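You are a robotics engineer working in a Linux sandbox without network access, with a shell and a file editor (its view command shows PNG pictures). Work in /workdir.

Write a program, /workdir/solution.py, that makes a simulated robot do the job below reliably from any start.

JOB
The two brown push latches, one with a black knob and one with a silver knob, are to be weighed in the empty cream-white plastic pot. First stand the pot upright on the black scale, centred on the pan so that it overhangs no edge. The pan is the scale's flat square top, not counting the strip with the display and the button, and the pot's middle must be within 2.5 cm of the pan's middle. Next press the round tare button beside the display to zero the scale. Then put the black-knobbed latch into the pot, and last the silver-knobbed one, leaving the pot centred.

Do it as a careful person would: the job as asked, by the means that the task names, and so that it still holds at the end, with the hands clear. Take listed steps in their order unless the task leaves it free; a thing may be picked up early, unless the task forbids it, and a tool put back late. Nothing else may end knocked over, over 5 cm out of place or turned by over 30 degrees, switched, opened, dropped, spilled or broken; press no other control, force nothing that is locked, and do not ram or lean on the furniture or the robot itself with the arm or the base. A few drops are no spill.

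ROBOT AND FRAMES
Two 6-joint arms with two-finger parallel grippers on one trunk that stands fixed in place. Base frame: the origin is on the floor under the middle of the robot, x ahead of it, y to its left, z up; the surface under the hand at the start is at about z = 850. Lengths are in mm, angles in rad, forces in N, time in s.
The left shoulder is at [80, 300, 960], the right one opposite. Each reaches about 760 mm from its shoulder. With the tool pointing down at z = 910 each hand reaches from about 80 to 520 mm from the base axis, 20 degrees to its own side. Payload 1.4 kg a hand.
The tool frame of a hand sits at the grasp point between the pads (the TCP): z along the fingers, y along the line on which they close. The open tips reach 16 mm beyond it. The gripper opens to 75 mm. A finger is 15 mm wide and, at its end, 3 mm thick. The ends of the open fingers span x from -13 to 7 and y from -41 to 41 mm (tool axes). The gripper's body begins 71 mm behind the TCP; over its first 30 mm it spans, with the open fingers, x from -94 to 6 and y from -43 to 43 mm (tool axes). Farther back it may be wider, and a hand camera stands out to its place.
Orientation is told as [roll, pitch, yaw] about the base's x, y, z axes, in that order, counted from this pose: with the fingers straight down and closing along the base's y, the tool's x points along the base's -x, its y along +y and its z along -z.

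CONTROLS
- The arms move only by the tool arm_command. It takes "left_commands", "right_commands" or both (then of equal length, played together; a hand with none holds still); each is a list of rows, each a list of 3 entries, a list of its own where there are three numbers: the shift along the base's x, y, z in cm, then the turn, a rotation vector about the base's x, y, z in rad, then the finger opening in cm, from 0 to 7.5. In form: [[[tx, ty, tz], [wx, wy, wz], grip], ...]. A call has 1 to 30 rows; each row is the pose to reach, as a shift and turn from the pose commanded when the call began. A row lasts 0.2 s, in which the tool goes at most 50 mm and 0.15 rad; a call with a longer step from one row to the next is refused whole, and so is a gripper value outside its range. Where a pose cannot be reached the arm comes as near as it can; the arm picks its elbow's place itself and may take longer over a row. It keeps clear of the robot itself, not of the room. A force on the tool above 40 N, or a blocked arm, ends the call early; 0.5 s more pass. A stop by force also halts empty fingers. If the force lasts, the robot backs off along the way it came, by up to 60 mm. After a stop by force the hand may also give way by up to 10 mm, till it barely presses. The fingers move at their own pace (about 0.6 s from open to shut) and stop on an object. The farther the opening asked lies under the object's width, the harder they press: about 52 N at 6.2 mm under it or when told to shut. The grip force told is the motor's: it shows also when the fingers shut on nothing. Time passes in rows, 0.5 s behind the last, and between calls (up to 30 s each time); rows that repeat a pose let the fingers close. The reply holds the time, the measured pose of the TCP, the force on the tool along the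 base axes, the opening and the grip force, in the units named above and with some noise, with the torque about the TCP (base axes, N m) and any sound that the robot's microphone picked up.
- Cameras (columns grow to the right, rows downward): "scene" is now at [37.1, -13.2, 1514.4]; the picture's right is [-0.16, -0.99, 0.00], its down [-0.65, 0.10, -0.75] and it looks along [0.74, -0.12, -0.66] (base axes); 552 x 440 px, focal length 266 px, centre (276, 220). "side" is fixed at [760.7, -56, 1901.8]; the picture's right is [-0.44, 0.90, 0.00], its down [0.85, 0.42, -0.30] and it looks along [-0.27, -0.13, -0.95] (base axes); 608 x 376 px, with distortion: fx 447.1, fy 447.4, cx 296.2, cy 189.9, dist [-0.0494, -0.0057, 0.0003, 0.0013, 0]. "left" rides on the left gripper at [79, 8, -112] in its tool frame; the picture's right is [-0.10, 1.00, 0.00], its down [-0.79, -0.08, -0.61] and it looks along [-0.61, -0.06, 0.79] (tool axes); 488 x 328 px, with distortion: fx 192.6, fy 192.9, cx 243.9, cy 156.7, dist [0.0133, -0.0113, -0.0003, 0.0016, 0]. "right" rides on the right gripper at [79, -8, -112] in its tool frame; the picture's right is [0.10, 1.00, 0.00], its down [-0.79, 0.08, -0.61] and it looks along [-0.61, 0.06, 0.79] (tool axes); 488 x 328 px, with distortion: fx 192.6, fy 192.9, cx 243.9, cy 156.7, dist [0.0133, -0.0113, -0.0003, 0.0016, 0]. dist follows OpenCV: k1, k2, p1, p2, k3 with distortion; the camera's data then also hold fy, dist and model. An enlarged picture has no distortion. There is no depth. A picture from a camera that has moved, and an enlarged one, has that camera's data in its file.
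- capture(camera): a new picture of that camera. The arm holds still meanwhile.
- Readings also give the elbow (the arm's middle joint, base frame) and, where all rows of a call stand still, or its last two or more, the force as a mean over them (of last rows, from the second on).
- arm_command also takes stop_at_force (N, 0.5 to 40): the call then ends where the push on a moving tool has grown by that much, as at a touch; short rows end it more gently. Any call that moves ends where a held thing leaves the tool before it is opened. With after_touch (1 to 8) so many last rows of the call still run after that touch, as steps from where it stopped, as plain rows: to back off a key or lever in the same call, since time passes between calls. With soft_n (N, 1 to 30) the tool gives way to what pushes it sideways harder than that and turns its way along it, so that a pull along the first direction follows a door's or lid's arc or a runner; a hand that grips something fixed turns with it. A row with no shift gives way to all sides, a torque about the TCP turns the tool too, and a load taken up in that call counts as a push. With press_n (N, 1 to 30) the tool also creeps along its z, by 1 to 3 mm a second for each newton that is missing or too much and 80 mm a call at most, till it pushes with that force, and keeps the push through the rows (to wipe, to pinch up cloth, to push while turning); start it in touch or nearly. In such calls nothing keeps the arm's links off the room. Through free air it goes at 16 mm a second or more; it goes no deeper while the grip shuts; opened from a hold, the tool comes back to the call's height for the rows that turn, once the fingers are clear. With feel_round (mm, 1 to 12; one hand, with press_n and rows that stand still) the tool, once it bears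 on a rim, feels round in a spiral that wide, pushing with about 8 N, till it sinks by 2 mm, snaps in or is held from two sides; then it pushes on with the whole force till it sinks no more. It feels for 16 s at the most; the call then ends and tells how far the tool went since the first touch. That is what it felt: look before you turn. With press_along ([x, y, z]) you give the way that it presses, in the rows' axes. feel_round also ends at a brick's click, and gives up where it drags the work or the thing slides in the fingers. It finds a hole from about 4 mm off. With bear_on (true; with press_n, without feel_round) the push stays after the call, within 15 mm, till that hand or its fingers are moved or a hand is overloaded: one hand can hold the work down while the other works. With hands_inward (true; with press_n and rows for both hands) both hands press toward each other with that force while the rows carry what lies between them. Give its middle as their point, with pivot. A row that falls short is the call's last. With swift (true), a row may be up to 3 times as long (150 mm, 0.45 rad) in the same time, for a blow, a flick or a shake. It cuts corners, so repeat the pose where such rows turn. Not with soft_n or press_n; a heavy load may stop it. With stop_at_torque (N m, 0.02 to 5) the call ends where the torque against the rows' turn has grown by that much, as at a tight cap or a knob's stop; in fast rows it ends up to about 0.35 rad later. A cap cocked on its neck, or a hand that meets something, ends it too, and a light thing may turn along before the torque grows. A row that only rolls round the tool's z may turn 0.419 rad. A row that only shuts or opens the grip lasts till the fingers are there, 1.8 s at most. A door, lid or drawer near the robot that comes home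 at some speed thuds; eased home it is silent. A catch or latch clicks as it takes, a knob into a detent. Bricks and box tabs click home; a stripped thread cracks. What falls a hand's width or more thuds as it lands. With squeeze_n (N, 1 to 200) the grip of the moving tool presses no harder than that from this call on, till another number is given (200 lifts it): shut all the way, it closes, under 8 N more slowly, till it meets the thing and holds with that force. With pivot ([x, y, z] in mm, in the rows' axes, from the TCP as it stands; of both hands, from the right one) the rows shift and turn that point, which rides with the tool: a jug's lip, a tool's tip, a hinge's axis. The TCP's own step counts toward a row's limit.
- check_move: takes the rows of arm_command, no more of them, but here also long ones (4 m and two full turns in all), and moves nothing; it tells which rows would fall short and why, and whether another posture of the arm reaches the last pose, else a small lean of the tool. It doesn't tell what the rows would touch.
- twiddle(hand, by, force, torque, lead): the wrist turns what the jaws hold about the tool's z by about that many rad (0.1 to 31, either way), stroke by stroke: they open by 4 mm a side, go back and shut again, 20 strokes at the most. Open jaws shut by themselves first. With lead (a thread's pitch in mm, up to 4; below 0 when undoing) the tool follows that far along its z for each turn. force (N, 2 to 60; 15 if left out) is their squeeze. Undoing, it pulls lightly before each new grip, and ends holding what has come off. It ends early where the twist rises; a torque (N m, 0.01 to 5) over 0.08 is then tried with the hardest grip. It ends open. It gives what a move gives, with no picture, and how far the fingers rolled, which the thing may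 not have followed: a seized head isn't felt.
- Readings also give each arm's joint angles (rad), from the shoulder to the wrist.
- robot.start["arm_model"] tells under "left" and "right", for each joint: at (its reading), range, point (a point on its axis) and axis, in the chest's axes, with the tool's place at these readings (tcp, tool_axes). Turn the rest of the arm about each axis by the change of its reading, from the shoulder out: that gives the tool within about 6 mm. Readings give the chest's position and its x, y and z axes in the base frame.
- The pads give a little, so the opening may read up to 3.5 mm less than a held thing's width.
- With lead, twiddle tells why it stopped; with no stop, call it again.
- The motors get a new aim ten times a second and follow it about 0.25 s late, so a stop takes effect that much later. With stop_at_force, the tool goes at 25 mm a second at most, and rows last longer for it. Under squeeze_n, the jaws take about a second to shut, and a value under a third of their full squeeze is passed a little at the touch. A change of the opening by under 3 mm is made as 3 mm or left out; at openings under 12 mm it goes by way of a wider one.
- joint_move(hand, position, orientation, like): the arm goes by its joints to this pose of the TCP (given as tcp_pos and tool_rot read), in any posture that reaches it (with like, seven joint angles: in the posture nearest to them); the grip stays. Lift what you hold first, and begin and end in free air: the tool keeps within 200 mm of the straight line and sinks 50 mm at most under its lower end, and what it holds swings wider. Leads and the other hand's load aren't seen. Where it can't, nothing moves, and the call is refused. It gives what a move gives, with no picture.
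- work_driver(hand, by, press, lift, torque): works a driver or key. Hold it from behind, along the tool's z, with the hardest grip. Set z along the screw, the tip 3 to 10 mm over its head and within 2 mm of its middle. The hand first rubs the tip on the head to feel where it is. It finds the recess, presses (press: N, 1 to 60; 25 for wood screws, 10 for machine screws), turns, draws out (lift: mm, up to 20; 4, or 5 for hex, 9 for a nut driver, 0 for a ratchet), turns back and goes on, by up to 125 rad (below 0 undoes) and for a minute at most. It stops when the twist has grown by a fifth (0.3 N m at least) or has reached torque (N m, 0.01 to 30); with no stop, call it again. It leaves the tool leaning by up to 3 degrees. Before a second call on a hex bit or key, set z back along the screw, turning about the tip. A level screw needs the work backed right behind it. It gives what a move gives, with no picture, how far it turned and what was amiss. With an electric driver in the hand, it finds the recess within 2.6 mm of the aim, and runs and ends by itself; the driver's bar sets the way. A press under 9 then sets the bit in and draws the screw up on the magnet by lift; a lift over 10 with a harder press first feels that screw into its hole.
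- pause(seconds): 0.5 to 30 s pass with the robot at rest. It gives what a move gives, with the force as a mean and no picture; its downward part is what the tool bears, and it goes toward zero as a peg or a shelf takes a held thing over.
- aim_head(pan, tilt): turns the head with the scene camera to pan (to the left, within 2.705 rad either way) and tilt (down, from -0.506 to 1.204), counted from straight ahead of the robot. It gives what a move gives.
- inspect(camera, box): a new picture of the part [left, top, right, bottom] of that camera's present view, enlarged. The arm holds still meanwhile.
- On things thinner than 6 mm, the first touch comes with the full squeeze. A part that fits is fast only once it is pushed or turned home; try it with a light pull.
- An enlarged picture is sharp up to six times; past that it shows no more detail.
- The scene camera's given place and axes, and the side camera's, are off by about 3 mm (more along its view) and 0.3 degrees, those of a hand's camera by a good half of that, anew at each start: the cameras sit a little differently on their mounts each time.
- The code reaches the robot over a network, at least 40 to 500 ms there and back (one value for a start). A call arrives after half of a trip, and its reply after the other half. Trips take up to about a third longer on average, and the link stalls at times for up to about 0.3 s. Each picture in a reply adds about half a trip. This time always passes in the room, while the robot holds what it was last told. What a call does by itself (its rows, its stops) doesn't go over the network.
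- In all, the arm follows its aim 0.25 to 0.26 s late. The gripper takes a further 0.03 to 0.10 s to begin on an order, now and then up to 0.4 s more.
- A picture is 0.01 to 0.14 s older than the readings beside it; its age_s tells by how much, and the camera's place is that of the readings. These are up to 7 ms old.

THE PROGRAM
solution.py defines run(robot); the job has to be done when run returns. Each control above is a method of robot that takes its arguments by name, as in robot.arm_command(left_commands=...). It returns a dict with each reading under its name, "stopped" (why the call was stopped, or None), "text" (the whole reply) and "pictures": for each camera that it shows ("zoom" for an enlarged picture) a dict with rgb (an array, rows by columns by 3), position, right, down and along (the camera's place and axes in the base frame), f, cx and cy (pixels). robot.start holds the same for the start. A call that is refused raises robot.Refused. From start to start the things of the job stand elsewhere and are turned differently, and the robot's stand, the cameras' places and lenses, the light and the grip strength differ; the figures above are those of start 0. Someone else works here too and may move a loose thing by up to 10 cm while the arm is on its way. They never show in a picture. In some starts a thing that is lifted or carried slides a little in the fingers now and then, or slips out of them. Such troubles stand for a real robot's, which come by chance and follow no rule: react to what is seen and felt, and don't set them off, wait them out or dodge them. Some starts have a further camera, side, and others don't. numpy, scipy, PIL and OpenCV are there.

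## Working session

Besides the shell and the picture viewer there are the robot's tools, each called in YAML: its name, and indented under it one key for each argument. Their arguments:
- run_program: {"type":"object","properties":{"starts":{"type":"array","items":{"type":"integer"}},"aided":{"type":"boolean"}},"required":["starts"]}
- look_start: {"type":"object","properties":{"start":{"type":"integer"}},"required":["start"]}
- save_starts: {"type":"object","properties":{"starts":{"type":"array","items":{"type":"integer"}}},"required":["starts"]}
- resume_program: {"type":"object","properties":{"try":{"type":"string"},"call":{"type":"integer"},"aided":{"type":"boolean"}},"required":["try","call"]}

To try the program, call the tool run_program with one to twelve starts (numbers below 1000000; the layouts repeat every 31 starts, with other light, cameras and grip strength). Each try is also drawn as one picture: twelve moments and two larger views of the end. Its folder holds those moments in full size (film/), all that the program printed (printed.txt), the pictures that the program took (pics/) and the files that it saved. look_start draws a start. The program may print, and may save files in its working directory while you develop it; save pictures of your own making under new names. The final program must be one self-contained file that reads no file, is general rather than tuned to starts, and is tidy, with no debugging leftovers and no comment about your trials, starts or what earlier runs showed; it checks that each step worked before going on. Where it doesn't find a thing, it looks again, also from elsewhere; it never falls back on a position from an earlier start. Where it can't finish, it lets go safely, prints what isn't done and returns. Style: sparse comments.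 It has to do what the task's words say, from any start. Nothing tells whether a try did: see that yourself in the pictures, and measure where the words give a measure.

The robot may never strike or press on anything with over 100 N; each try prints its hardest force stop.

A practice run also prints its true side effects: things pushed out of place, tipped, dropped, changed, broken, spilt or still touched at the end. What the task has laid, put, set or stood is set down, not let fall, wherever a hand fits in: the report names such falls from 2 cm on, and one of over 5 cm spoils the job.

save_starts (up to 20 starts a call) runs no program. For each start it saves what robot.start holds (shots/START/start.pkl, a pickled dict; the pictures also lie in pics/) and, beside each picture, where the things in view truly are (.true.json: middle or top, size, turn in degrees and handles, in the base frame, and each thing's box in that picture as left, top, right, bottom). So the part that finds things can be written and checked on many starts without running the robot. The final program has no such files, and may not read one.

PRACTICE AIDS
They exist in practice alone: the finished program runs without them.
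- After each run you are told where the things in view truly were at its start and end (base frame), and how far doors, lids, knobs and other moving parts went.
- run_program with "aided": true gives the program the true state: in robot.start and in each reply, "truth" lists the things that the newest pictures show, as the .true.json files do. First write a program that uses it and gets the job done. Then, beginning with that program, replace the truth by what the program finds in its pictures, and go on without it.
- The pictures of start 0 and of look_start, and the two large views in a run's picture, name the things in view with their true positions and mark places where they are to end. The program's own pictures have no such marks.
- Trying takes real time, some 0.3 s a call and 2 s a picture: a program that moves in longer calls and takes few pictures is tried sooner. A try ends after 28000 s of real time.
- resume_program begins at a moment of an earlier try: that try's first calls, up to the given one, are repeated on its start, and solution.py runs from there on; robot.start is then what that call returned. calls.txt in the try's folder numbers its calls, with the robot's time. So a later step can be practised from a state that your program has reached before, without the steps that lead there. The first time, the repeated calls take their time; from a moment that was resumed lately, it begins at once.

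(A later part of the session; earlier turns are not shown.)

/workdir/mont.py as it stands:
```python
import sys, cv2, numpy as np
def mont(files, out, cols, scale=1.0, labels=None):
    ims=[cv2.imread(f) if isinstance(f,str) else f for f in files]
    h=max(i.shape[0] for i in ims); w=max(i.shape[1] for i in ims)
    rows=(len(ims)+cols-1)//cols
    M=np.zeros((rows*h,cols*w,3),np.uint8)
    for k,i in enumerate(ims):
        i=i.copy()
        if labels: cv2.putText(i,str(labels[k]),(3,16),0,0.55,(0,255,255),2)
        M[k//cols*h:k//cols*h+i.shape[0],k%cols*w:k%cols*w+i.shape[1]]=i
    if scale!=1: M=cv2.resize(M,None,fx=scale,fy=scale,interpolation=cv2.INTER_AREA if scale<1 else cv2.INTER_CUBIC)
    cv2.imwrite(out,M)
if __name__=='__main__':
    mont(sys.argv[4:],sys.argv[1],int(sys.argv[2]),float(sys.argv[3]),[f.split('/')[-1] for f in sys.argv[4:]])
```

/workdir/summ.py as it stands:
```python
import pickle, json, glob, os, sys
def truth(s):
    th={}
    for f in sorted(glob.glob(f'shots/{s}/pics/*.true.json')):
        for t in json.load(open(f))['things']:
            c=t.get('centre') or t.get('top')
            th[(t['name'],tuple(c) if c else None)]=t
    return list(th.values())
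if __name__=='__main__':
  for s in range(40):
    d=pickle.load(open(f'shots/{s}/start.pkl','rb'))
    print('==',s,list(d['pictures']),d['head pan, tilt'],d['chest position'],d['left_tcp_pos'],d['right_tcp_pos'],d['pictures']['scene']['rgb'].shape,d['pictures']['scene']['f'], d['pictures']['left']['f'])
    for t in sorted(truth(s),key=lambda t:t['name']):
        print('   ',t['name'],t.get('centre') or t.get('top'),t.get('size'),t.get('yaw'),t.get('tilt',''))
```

View /workdir/v/a.png

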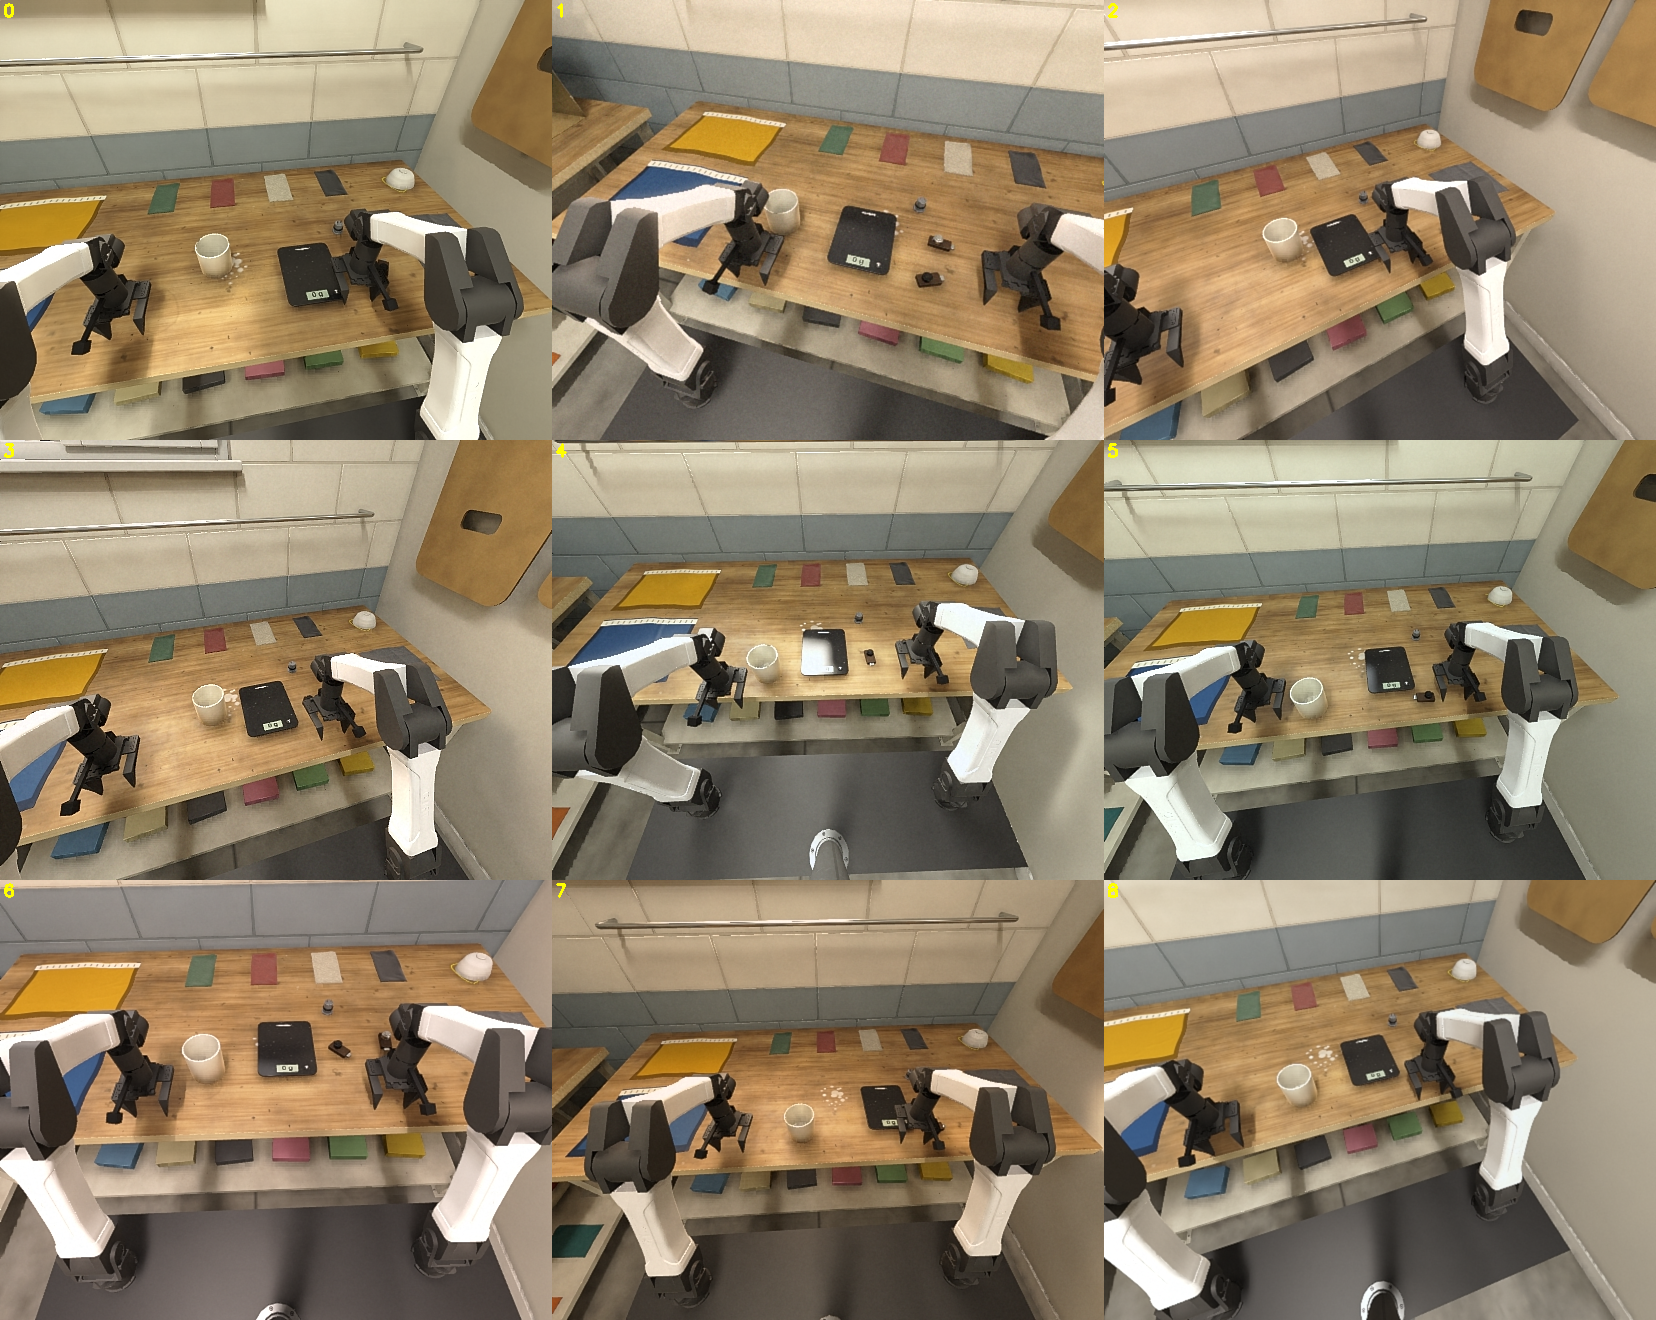

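View /workdir/v/b.png

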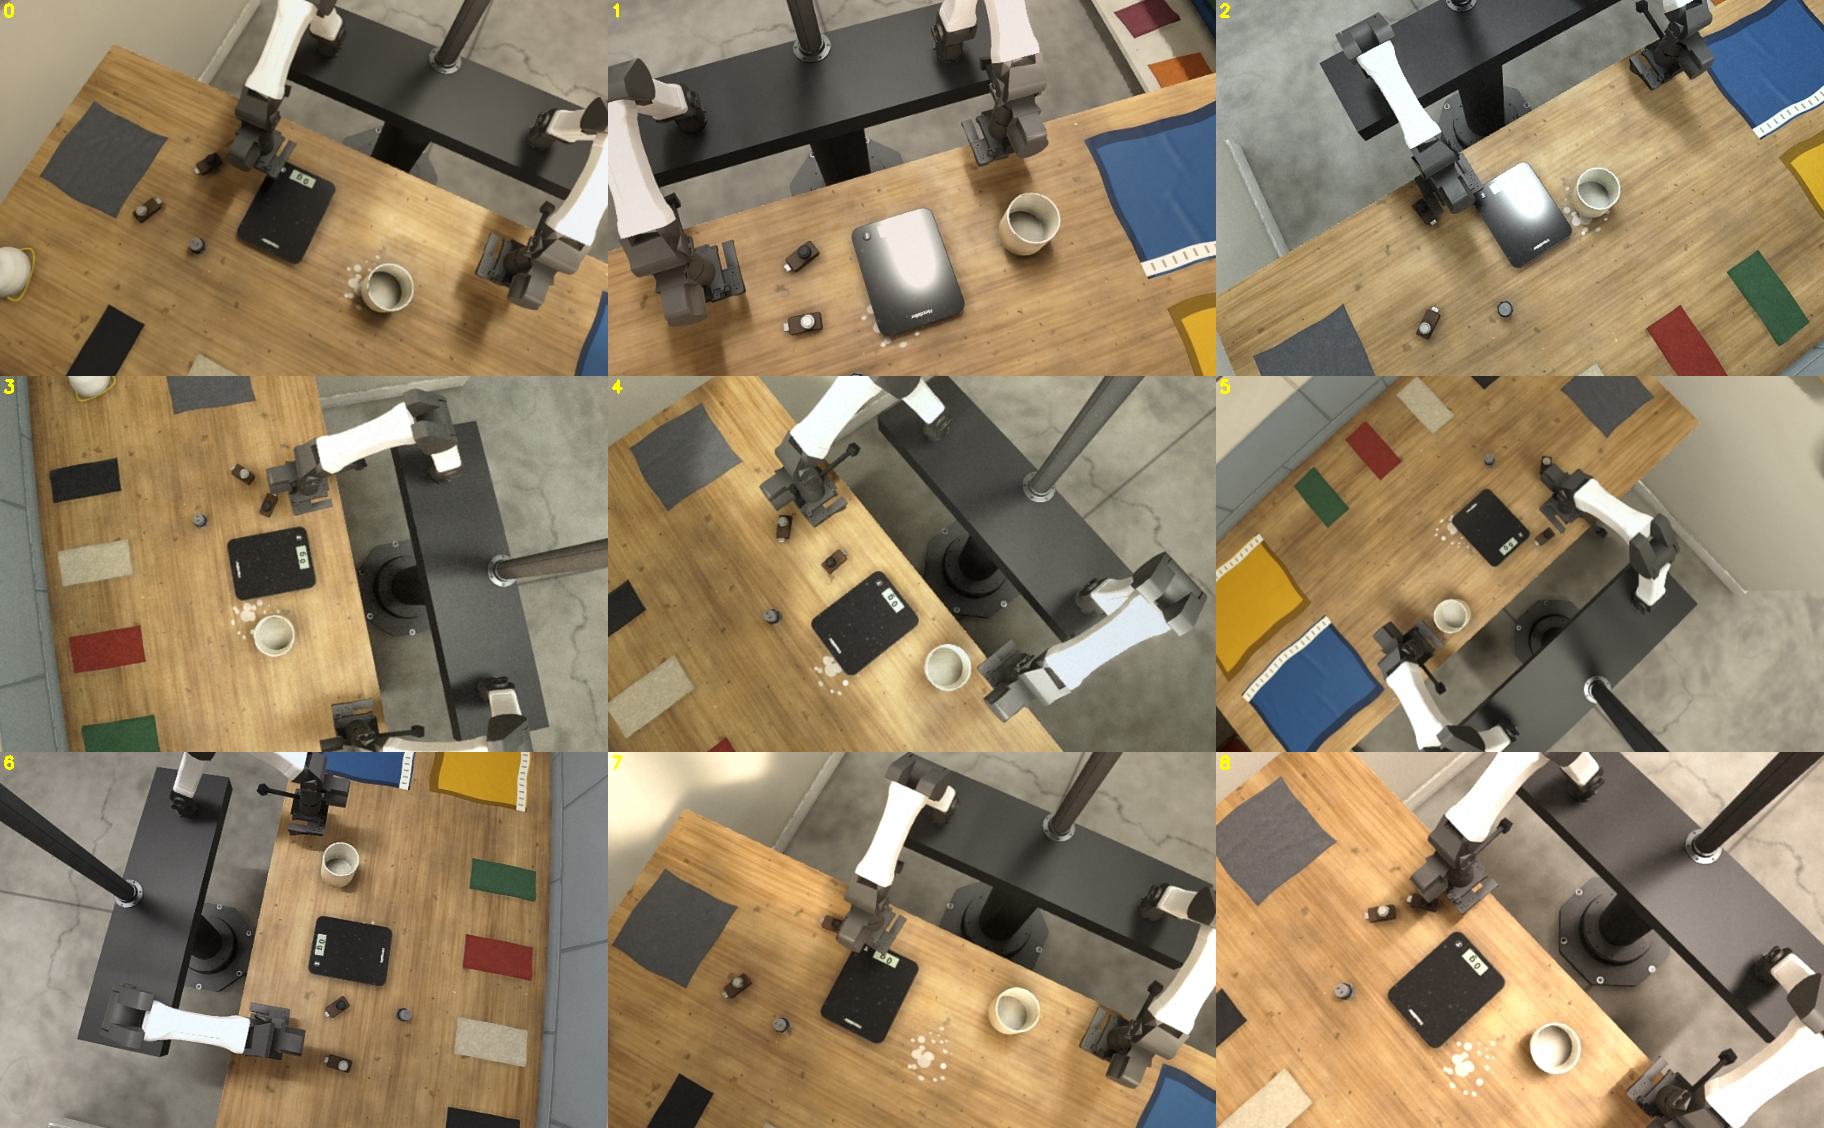

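```bash
cd /workdir; cat > kin.py <<'E'
import numpy as np
from scipy.spatial.transform import Rotation as Rot
from scipy.optimize import least_squares
R0=np.diag([-1.,1.,-1.])
def rv(v): return Rot.from_rotvec(v).as_matrix()
def rpy2R(r): return Rot.from_euler('xyz',r).as_matrix()@R0
def R2rpy(R): return Rot.from_matrix(R@R0).as_euler('xyz')
class Arm:
    def __init__(s,start,hand):
        m=start['arm_model'][hand]; c=np.array(start['chest position'])
        s.idx=[0,1,3,4,5,6]
        s.at=np.array(m['at'])[s.idx]; s.rng=np.array(m['range'])[s.idx]
        s.pt=np.array(m['point'])[s.idx]+c; s.ax=np.array(m['axis'])[s.idx]
        s.ax/=np.linalg.norm(s.ax,axis=1)[:,None]
        s.tcp=np.array(m['tcp'])+c; s.R=Rot.from_matrix(np.array(m['tool_axes']).T).as_matrix()
    def fk(s,q):
        R=np.eye(3); t=np.zeros(3)
        for i in range(6):
            Ri=rv(s.ax[i]*(q[i]-s.at[i])); t=t+R@(s.pt[i]-Ri@s.pt[i]); R=R@Ri
        return R@s.tcp+t,R@s.R
    def ik(s,p,R,q0=None):
        def f(q):
            a,b=s.fk(q); return np.r_[a-p,200*Rot.from_matrix(b@R.T).as_rotvec()]
        r=least_squares(f,s.at if q0 is None else q0,bounds=(s.rng[:,0],s.rng[:,1]))
        return r.x,np.linalg.norm(r.fun)
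def toolR(az,pitch,roll=0):
    return rv([0,0,az])@rv([0,-pitch,0])@rv([0,0,roll])@R0
E
python3 - <<'E'
import pickle,numpy as np
from kin import *
from summ import truth
d=pickle.load(open('shots/0/start.pkl','rb'))
A={h:Arm(d,h) for h in('left','right')}
def minpitch(h,p):
    a=A[h]; v=p[:2]-a.pt[0][:2]; az=np.arctan2(v[1],v[0])
    for th in range(0,91,5):
        q,e=a.ik(p,toolR(az,np.radians(th)))
        if e<0.5: return th
    return 99
for s in range(31):
    T=truth(s); g=lambda n:[np.array(t.get('centre') or t.get('top')) for t in T if t['name']==n]
    pan=g('parts scale pan')[0]; pot=g('plastic pot')[0]; la=g('push latch'); b=g('parts scale tare button')[0]
    D=lambda h,p:int(np.linalg.norm(p[:2]-A[h].pt[0][:2]))
    print(s,'pan L/R',D('left',pan),D('right',pan),'minp z930',minpitch('left',pan+[0,0,62]),minpitch('right',pan+[0,0,62]),'z1005',minpitch('left',pan+[0,0,137]),minpitch('right',pan+[0,0,137]),'| pot',D('left',pot),D('right',pot),'| latch',[(D('right',l),minpitch('right',l)) for l in la],'| btn',D('left',b),D('right',b))
E
```

```text
0 pan L/R 689 488 minp z930 60 15 z1005 65 20 | pot 576 657 | latch [(454, 0), (642, 40)] | btn 666 377
1 pan L/R 539 591 minp z930 25 35 z1005 35 45 | pot 458 750 | latch [(405, 0), (517, 15)] | btn 483 475
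2 pan L/R 720 539 minp z930 65 25 z1005 75 30 | pot 653 633 | latch [(389, 0), (650, 45)] | btn 690 427
3 pan L/R 684 552 minp z930 55 25 z1005 65 35 | pot 587 635 | latch [(489, 5), (551, 20)] | btn 648 437
4 pan L/R 571 571 minp z930 30 30 z1005 40 40 | pot 396 630 | latch [(457, 0), (487, 5)] | btn 522 454
5 pan L/R 664 563 minp z930 50 30 z1005 60 35 | pot 400 603 | latch [(376, 0), (547, 20)] | btn 624 446
6 pan L/R 679 634 minp z930 55 45 z1005 60 50 | pot 506 684 | latch [(562, 25), (586, 30)] | btn 627 517
7 pan L/R 763 530 minp z930 85 20 z1005 90 30 | pot 472 557 | latch [(417, 0), (691, 55)] | btn 739 424
8 pan L/R 740 594 minp z930 75 35 z1005 80 45 | pot 521 612 | latch [(468, 0), (562, 25)] | btn 702 481
9 pan L/R 560 560 minp z930 30 30 z1005 35 35 | pot 413 679 | latch [(419, 0), (460, 0)] | btn 512 442
10 pan L/R 573 556 minp z930 30 30 z1005 40 35 | pot 520 719 | latch [(357, 0), (530, 15)] | btn 526 438
11 pan L/R 629 525 minp z930 45 20 z1005 50 30 | pot 449 571 | latch [(427, 0), (623, 40)] | btn 594 408
12 pan L/R 686 552 minp z930 55 25 z1005 65 35 | pot 579 688 | latch [(450, 0), (540, 20)] | btn 651 437
13 pan L/R 533 599 minp z930 25 35 z1005 30 45 | pot 464 726 | latch [(461, 0), (482, 5)] | btn 475 483
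14 pan L/R 701 612 minp z930 60 40 z1005 70 45 | pot 501 726 | latch [(511, 10), (605, 35)] | btn 655 496
15 pan L/R 573 457 minp z930 30 5 z1005 40 15 | pot 415 553 | latch [(300, 0), (356, 0)] | btn 548 339
16 pan L/R 625 516 minp z930 45 20 z1005 50 30 | pot 392 628 | latch [(361, 0), (560, 25)] | btn 592 399
17 pan L/R 558 570 minp z930 30 30 z1005 35 40 | pot 400 679 | latch [(394, 0), (564, 25)] | btn 508 453
18 pan L/R 625 671 minp z930 45 55 z1005 50 60 | pot 478 714 | latch [(425, 0), (604, 35)] | btn 559 554
19 pan L/R 704 544 minp z930 60 25 z1005 70 35 | pot 524 653 | latch [(358, 0), (535, 20)] | btn 671 431
20 pan L/R 603 611 minp z930 40 40 z1005 45 45 | pot 412 714 | latch [(379, 0), (679, 50)] | btn 547 493
21 pan L/R 686 552 minp z930 55 25 z1005 65 35 | pot 523 616 | latch [(497, 10), (521, 15)] | btn 651 437
22 pan L/R 548 581 minp z930 25 35 z1005 35 40 | pot 475 806 | latch [(305, 0), (415, 0)] | btn 494 465
23 pan L/R 664 563 minp z930 50 30 z1005 60 35 | pot 551 694 | latch [(502, 10), (647, 45)] | btn 624 447
24 pan L/R 663 563 minp z930 50 30 z1005 60 35 | pot 409 604 | latch [(445, 0), (614, 35)] | btn 623 447
25 pan L/R 615 599 minp z930 40 35 z1005 50 45 | pot 519 816 | latch [(493, 10), (522, 15)] | btn 564 481
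26 pan L/R 659 566 minp z930 50 30 z1005 55 40 | pot 455 696 | latch [(411, 0), (667, 50)] | btn 618 449
27 pan L/R 556 677 minp z930 30 55 z1005 35 60 | pot 388 728 | latch [(497, 10), (597, 30)] | btn 482 562
28 pan L/R 718 675 minp z930 65 55 z1005 70 60 | pot 526 715 | latch [(454, 0), (628, 40)] | btn 661 558
29 pan L/R 677 716 minp z930 55 65 z1005 60 70 | pot 442 722 | latch [(508, 10), (606, 35)] | btn 608 598
30 pan L/R 713 680 minp z930 65 55 z1005 70 60 | pot 497 747 | latch [(439, 0), (603, 35)] | btn 655 563
```

```bash
cd /workdir; cat > solution.py <<'E'
import numpy as np, pickle
from scipy.spatial.transform import Rotation as Rot
R0=np.diag([-1.,1.,-1.])
def rv(v): return Rot.from_rotvec(v).as_matrix()
def rpy2R(r): return Rot.from_euler('xyz',r).as_matrix()@R0
def R2rpy(R): return Rot.from_matrix(R@R0).as_euler('xyz')
def toolR(az,pitch,roll=0): return rv([0,0,az])@rv([0,-pitch,0])@rv([0,0,roll])@R0
def run(robot):
    log=[]
    S={'r':robot.start}
    def note(tag,r):
        S['r']=r if 'left_tcp_pos' in r else S['r']
        log.append((tag,r)); print(tag, list(r.get('pictures',{})), r['text'][:1500] if tag in('up','cap','z0','head') else '')
        return r
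    def go(h,p,R,g=7.5,tag='go'):
        r=S['r']; p0=np.array(r[h+'_tcp_pos']); Rm=rpy2R(r[h+'_tool_rot'])
        d=np.array(p)-p0; w=Rot.from_matrix(R@Rm.T).as_rotvec()
        n=int(max(np.linalg.norm(d)/35,np.linalg.norm(w)/0.12,3))+1
        rows=[[list(d*k/n/10),list(w*k/n),g] for k in range(1,n+1)]
        r=note(tag,robot.arm_command(**{h+'_commands':rows}))
        print('   err',np.round(np.array(r[h+'_tcp_pos'])-p,1),np.round(Rot.from_matrix(rpy2R(r[h+'_tool_rot'])@R.T).as_rotvec(),3),r[h+'_wrist_force'],r['stopped'],r['t'])
    def zoom(cam,P,w,tag):
        c=S[cam]; v=np.array(P)-c['position']; u=c['cx']+c['f']*(v@c['right'])/(v@c['along']); t=c['cy']+c['f']*(v@c['down'])/(v@c['along'])
        try: return note(tag,robot.inspect(camera=cam,box=[int(u-w/2),int(t-w*0.4),int(u+w/2),int(t+w*0.4)]))
        except robot.Refused as e: print('refused',tag,e)
    note('up',robot.arm_command(left_commands=[[[0,0,4*k],[0,0,0],7.5] for k in range(1,5)],right_commands=[[[0,0,4*k],[0,0,0],7.5] for k in range(1,5)]))
    go('left',[250,560,1060],toolR(0.9,0.4))
    go('right',[200,-560,1060],toolR(-1.0,0.4))
    note('head',robot.aim_head(pan=-0.1,tilt=0.9))
    S['scene']=note('cap',robot.capture(camera='scene'))['pictures']['scene']
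    S['side']=robot.start['pictures']['side']
    for i,t in enumerate(robot.start['truth']['things'] if isinstance(robot.start['truth'],dict) else robot.start['truth']):
        if t['name'] in('push latch','plastic pot','parts scale'):
            zoom('scene',t['centre'],92,'z%d'%i)
            if t['name']!='parts scale': zoom('side',t['centre'],100,'zs%d'%i)
    # gripper views
    for k,(R,g) in enumerate([(rv([0,0,0])@toolR(0,1.0,0),7.5),(toolR(0,1.0,0),3.4),(toolR(0,1.0,1.57),3.4),(toolR(0,1.57,1.57),0),(toolR(0,1.57,-1.0),3.4)]):
        go('right',[560,-100,1200],R,g)
        go('right',[560,-100,1200],R,g)
        P=np.array([560,-100,1200])+R@[-20,0,-50]
        zoom('scene',P,130,'g%d'%k); zoom('side',P,170,'gs%d'%k)
    pickle.dump(log,open('log.pkl','wb'))
E
```

```text
(no output)
```

run_program:
  starts: [1]
  aided: true

```text
start 1: the program ran to its end; ended at 31 s after 32 calls; force stops 0; side effects: none; picture: runs/003_start1/film.png
truly, at the start (base frame, mm): plastic pot middle [518.0, 294.0, 900.0], turned 58.0 degrees; parts scale pan top [538.0, 49.0, 868.0], turned -90.0 degrees; parts scale tare button middle [434.0, -6.0, 869.0], slid to -0.0 (shut 0.0, open 2.0); push latch middle [432.0, -138.0, 865.0], turned -68.0 degrees; push latch middle [559.0, -164.0, 865.0], turned -96.0 degrees; parts scale middle [520.0, 49.0, 859.0], turned -90.0 degrees; charging socket middle [690.0, -101.0, 875.0], turned 0.0 degrees
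truly, at the end (base frame, mm): plastic pot middle [518.0, 294.0, 900.0], turned 58.0 degrees; parts scale pan top [538.0, 49.0, 868.0], turned -90.0 degrees; parts scale tare button middle [434.0, -6.0, 869.0], slid to -0.0 (shut 0.0, open 2.0); push latch middle [432.0, -138.0, 865.0], turned -68.0 degrees; push latch middle [559.0, -164.0, 865.0], turned -96.0 degrees; charging socket middle [690.0, -101.0, 875.0], turned 0.0 degrees; parts scale middle [520.0, 49.0, 859.0], turned -90.0 degrees; van curtain middle [530.0, 699.0, 851.0], its own corners [[367.0, 909.0, 851.0], [367.0, 505.0, 851.0], [685.0, 497.0, 851.0], [684.0, 899.0, 851.0]], 100% lying open
truly, parts that move: parts scale tare button slides from 0 (shut) to 2 (open) mm: -0 at the start, -0 to -0 on the way, -0 at the end
0, 1.161, 1.529, 1.578, -0.003]
right_elbow: [193.9, -301.0, 1197.9]
right hand out of reach, approached as far as the arm can: row 4 (row 4: joint 4 at its end (1 is at the shoulder); short by 35.0 mm and 0.0 rad)
left joints allow a turn about the tool's z of: [2.094, -2.094]
right joints allow a turn about the tool's z of: [2.094, -2.094]
chest position: [0.1, -0.3, 960.1]
chest axes: [[1.0, 0.0, 0.0], [0.0, 1.0, 0.0], [0.0, 0.0, 1.0]]
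head pan, tilt: [0.267, 0.864]
go [] 
   err [-3.1 -5.5 -0.4] [-0.     0.011 -0.003] [0.2, 0.5, -0.1] None 3.8
go [] 
   err [1.  4.5 2.2] [-0.001  0.005  0.   ] [0.0, -0.5, 1.3] None 6.5
head [] t: 7.8
left_tcp_pos: [247.1, 554.6, 1059.7]
left_tool_rot: [0.009, -0.394, 0.893]
left_wrist_force: [-0.9, -1.5, -0.8]
left_ft_torque: [-0.02, 0.03, -0.03]
left_opening: 75.1
left_grasp_force: 0.2
left_joint angles: [-0.935, 0.012, 0.0, 1.499, 1.237, 1.562, -0.038]
left_elbow: [73.8, 319.1, 1223.9]
right_tcp_pos: [200.5, -556.1, 1062.3]
right_tool_rot: [-0.005, -0.398, -1.0]
right_wrist_force: [-0.2, 2.0, -1.1]
right_ft_torque: [0.03, 0.06, -0.02]
right_opening: 75.1
right_grasp_force: 0.0
right_joint angles: [-1.072, -0.079, 0.0, 1.576, 1.246, 1.548, -0.066]
right_elbow: [60.0, -298.9, 1222.8]
chest position: [0.1, -0.3, 960.1]
chest axes: [[1.0, 0.0, 0.0], [0.0, 1.0, 0.0], [0.0, 0.0, 1.0]]
head pan, tilt: [-0.099, 0.902]
cap ['scene'] taken
z0 ['zoom'] 6.00 times; it has an f, cx and cy of its own
zs0 ['zoom'] 
z3 ['zoom'] 
zs3 ['zoom'] 
z4 ['zoom'] 
zs4 ['zoom'] 
z5 ['zoom'] 
go [] 
   err [-25.6 -31.  -11. ] [ 0.034  0.024 -0.064] [-2.4, -1.3, 0.5] None 13.4
go [] 
   err [-25.8 -30.7 -10.7] [ 0.027  0.023 -0.057] [-0.9, -1.1, 0.8] None 14.2
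g0 ['zoom'] 
gs0 ['zoom'] 
go [] 
   err [-25.4 -29.8 -12. ] [ 0.023  0.025 -0.057] [-1.1, -0.9, -0.6] None 16.0
go [] 
   err [-25.5 -29.1 -12.5] [ 0.022  0.027 -0.057] [-1.6, -1.1, 0.4] None 16.8
g1 ['zoom'] 
gs1 ['zoom'] 
go [] 
   err [-25.  -28.3 -13.1] [ 1.291 -0.005 -0.879] [-1.4, -0.9, 0.6] None 18.0
go [] 
   err [-25.9 -27.2 -12.4] [ 1.247 -0.004 -0.847] [-1.5, -0.9, -0.2] None 18.8
g2 ['zoom'] 
gs2 ['zoom'] 
go [] 
   err [ 4.1  2.1 -8.5] [-0.013  0.01  -0.004] [6.3, 6.6, 2.3] None 22.7
go [] 
   err [-0.7  0.9  1.1] [ 0.001 -0.006  0.005] [1.7, 1.1, -0.3] None 24.1
g3 ['zoom'] 
gs3 ['zoom'] 
go [] 
   err [ 0.8 -0.5  0. ] [-0.     0.018 -0.004] [0.8, 1.0, -0.3] None 29.5
go [] 
   err [-0.8 -1.1 -1.1] [-0.002  0.004 -0.001] [4.0, 2.4, 2.1] None 31.0
g4 ['zoom'] 
gs4 ['zoom']
```

```bash
cd /workdir; ls runs/003_start1 runs/003_start1/pics; cat runs/003_start1/calls.txt | cut -c1-150 | head -8; python3 - <<'E'
import pickle,cv2
from mont import mont
L=pickle.load(open('runs/003_start1/log.pkl','rb'))
im={t:r['pictures']['zoom']['rgb'][...,::-1] for t,r in L if 'zoom' in r.get('pictures',{})}
print({t:i.shape for t,i in im.items()})
k=[t for t in im if t[0]=='z']; mont([im[t] for t in k],'v/a.png',3,1,k)
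k=[t for t in im if t[0]=='g' and t[1]!='s']+['gs3']; mont([im[t] for t in k],'v/b.png',3,1,k)
print(L[0][1].keys())
E
```

```text
runs/003_start1:
calls.txt
film
film.png
log.pkl
pics
printed.txt
solution.py

runs/003_start1/pics:
000_left.json
000_left.png
000_right.json
000_right.png
000_scene.json
000_scene.png
000_side.json
000_side.png
006_scene.json
006_scene.png
007_zoom.json
007_zoom.png
008_zoom.json
008_zoom.png
009_zoom.json
009_zoom.png
010_zoom.json
010_zoom.png
011_zoom.json
011_zoom.png
012_zoom.json
012_zoom.png
013_zoom.json
013_zoom.png
017_zoom.json
017_zoom.png
018_zoom.json
018_zoom.png
021_zoom.json
021_zoom.png
022_zoom.json
022_zoom.png
026_zoom.json
026_zoom.png
027_zoom.json
027_zoom.png
031_zoom.json
031_zoom.png
032_zoom.json
032_zoom.png
036_zoom.json
036_zoom.png
037_zoom.json
037_zoom.png
1 1.4 s arm_command
2 3.8 s arm_command
3 6.5 s arm_command
4 7.8 s aim_head
5 7.9 s capture
6 8.1 s inspect
7 8.3 s inspect
8 8.5 s inspect
{'z0': (440, 552, 3), 'zs0': (378, 608, 3), 'z3': (440, 552, 3), 'zs3': (378, 608, 3), 'z4': (440, 552, 3), 'zs4': (378, 608, 3), 'z5': (440, 552, 3), 'g0': (440, 552, 3), 'gs0': (378, 608, 3), 'g1': (440, 552, 3), 'gs1': (378, 608, 3), 'g2': (440, 552, 3), 'gs2': (378, 608, 3), 'g3': (440, 552, 3), 'gs3': (378, 608, 3), 'g4': (440, 552, 3), 'gs4': (378, 608, 3)}
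dict_keys(['stopped', 'text', 't', 'left_tcp_pos', 'left_tool_rot', 'left_wrist_force', 'left_ft_torque', 'left_opening', 'left_grasp_force', 'left_joint angles', 'left_elbow', 'left hand out of reach, approached as far as the arm can', 'right_tcp_pos', 'right_tool_rot', 'right_wrist_force', 'right_ft_torque', 'right_opening', 'right_grasp_force', 'right_joint angles', 'right_elbow', 'right hand out of reach, approached as far as the arm can', "left joints allow a turn about the tool's z of", "right joints allow a turn about the tool's z of", 'chest position', 'chest axes', 'head pan, tilt', 'truth', 'pictures'])
```

View /workdir/v/a.png

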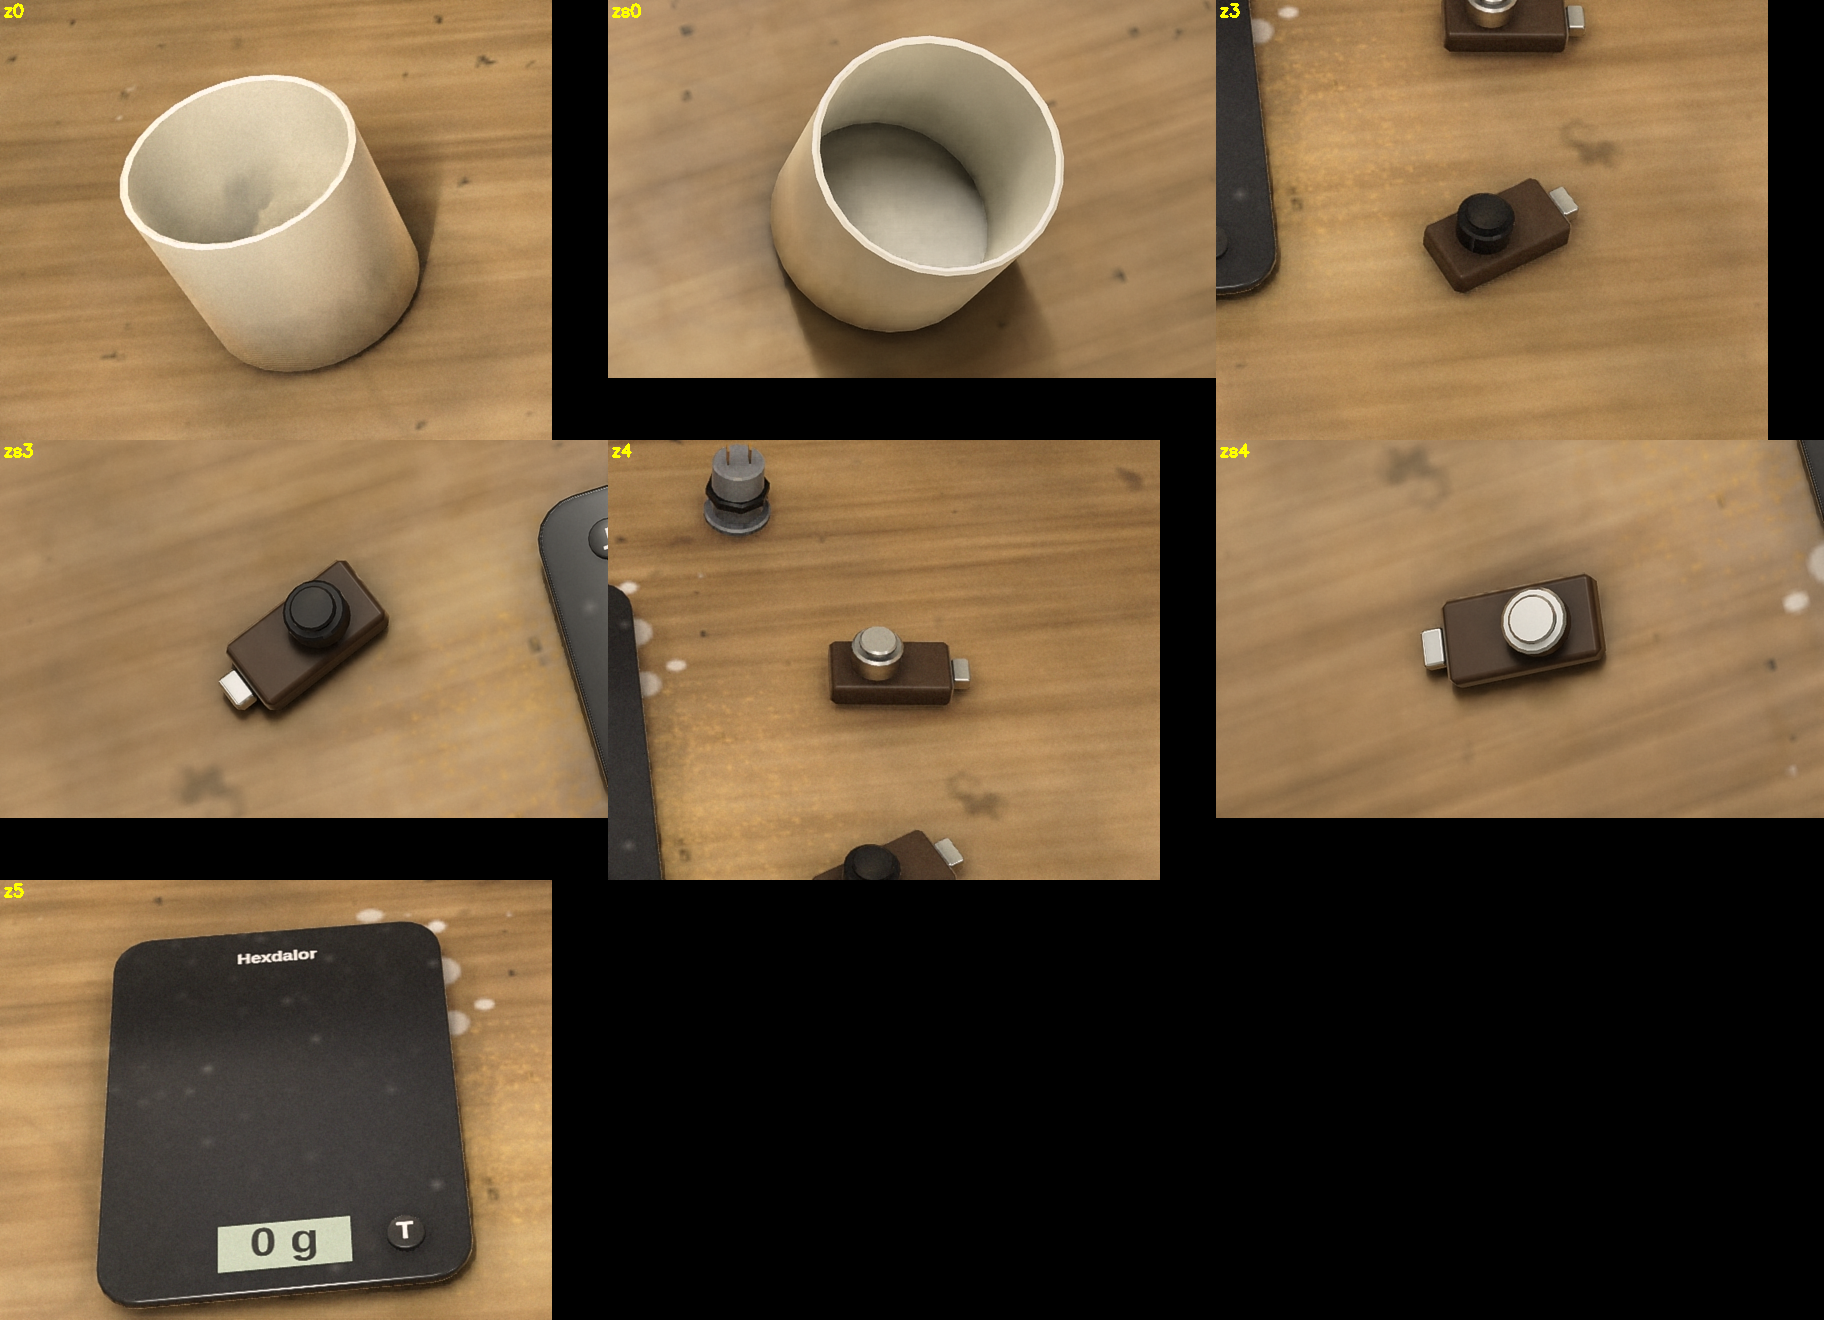

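View /workdir/v/b.png

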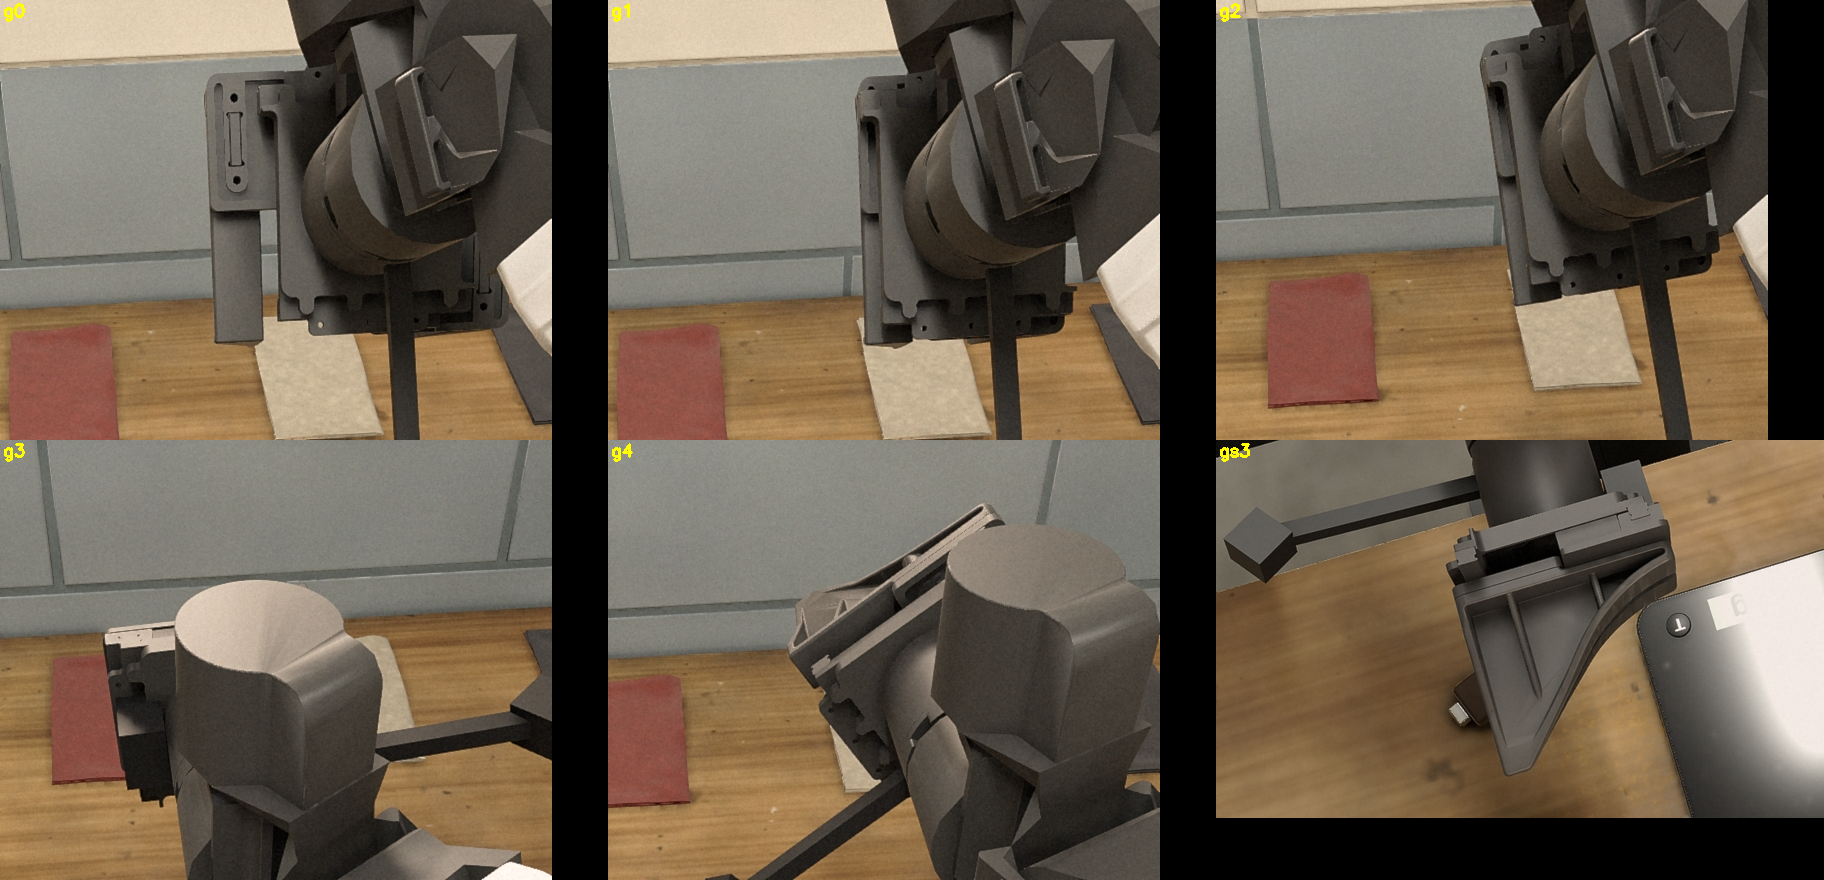

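```bash
cd /workdir; cat > geo.py <<'E'
import numpy as np, cv2
def proj(c,P):
    v=np.asarray(P,float)-c['position']; z=v@c['along']; x=v@c['right']/z; y=v@c['down']/z
    d=c.get('dist')
    if d is not None:
        r2=x*x+y*y; k=1+d[0]*r2+d[1]*r2*r2
        x,y=x*k+2*d[2]*x*y+d[3]*(r2+2*x*x), y*k+d[2]*(r2+2*y*y)+2*d[3]*x*y
    return np.stack([c['cx']+c['f']*x,c['cy']+c.get('fy',c['f'])*y],-1)
def ray(c,uv):
    uv=np.asarray(uv,float); x=(uv[...,0]-c['cx'])/c['f']; y=(uv[...,1]-c['cy'])/c.get('fy',c['f'])
    return x[...,None]*c['right']+y[...,None]*c['down']+c['along']
def onz(c,uv,z):
    r=ray(c,uv); return c['position']+r*((z-c['position'][2])/r[...,2:])
def ortho(c,o,ex,ey,w,h,res):
    u,v=np.meshgrid((np.arange(w)-w/2)*res,(np.arange(h)-h/2)*res)
    P=np.asarray(o,float)+u[...,None]*np.asarray(ex)+v[...,None]*np.asarray(ey)
    m=proj(c,P).astype(np.float32)
    return cv2.remap(c['rgb'],m[...,0],m[...,1],cv2.INTER_CUBIC)
def grid(im,res,step=10):
    im=np.ascontiguousarray(im[...,::-1]); h,w=im.shape[:2]; o=im.copy()
    for k in range(-30,31):
        x=int(round(w/2+k*step/res)); y=int(round(h/2+k*step/res))
        cv2.line(o,(x,0),(x,h),(255,255,0) if k else (0,0,255),1); cv2.line(o,(0,y),(w,y),(255,255,0) if k else (0,0,255),1)
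    im=cv2.addWeighted(im,0.7,o,0.3,0)
    for k in range(-30,31,2):
        cv2.putText(im,str(k*step),(int(w/2+k*step/res)-8,h-4),0,0.35,(0,255,255),1); cv2.putText(im,str(k*step),(2,int(h/2+k*step/res)+4),0,0.35,(0,255,255),1)
    return im
E
python3 - <<'E'
import pickle,cv2
from mont import mont
from geo import *; from kin import *
L=pickle.load(open('runs/003_start1/log.pkl','rb'))
Z={t:r['pictures']['zoom'] for t,r in L if 'zoom' in r.get('pictures',{})}
print({k:v for k,v in Z['z0'].items() if k!='rgb'})
ims=[]
for t,z in(('zs0',950),('zs0',850),('z0',950),('z0',850)):
    ims.append(grid(ortho(Z[t],[518,294,z],[1,0,0],[0,-1,0],440,440,0.28),0.28))
a=np.radians(-96)
for t,z in(('zs4',864),('zs4',880),('z4',850),('z4',880)):
    ims.append(grid(ortho(Z[t],[559,-164,z],[np.cos(a),np.sin(a),0],[np.sin(a),-np.cos(a),0],440,440,0.22),0.22))
mont(ims,'v/a.png',4,1,['side950','side850','scene950','scene850','side864','side880','scene850','scene880'])
prev=None
for t,r in L:
    if t=='go': prev=r
    if t=='gs3': break
p=np.array(prev['right_tcp_pos']); R=rpy2R(prev['right_tool_rot']); print(p,R)
im=ortho(Z['gs3'],p+R@[0,0,-50],R[:,0],R[:,2],1000,700,0.25); im=(255*(im/255.)**0.6).astype(np.uint8)
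cv2.imwrite('v/b.png',grid(im,0.25))
E
```

```text
{'position': array([  29.1,   -7.6, 1499.9]), 'right': array([-0.1002, -0.995 ,  0.    ]), 'down': array([-0.7808,  0.0786, -0.6198]), 'along': array([ 0.6167, -0.0621, -0.7847]), 'f': 1653.9, 'cx': 1044.0, 'cy': 193.0, 'age_s': 0.052}
[ 559.3  -99.1 1201.1] [[ 0.00520364  0.00519317  0.99997298]
 [-0.99998446  0.00202702  0.00519317]
 [-0.002      -0.99998446  0.00520364]]
```

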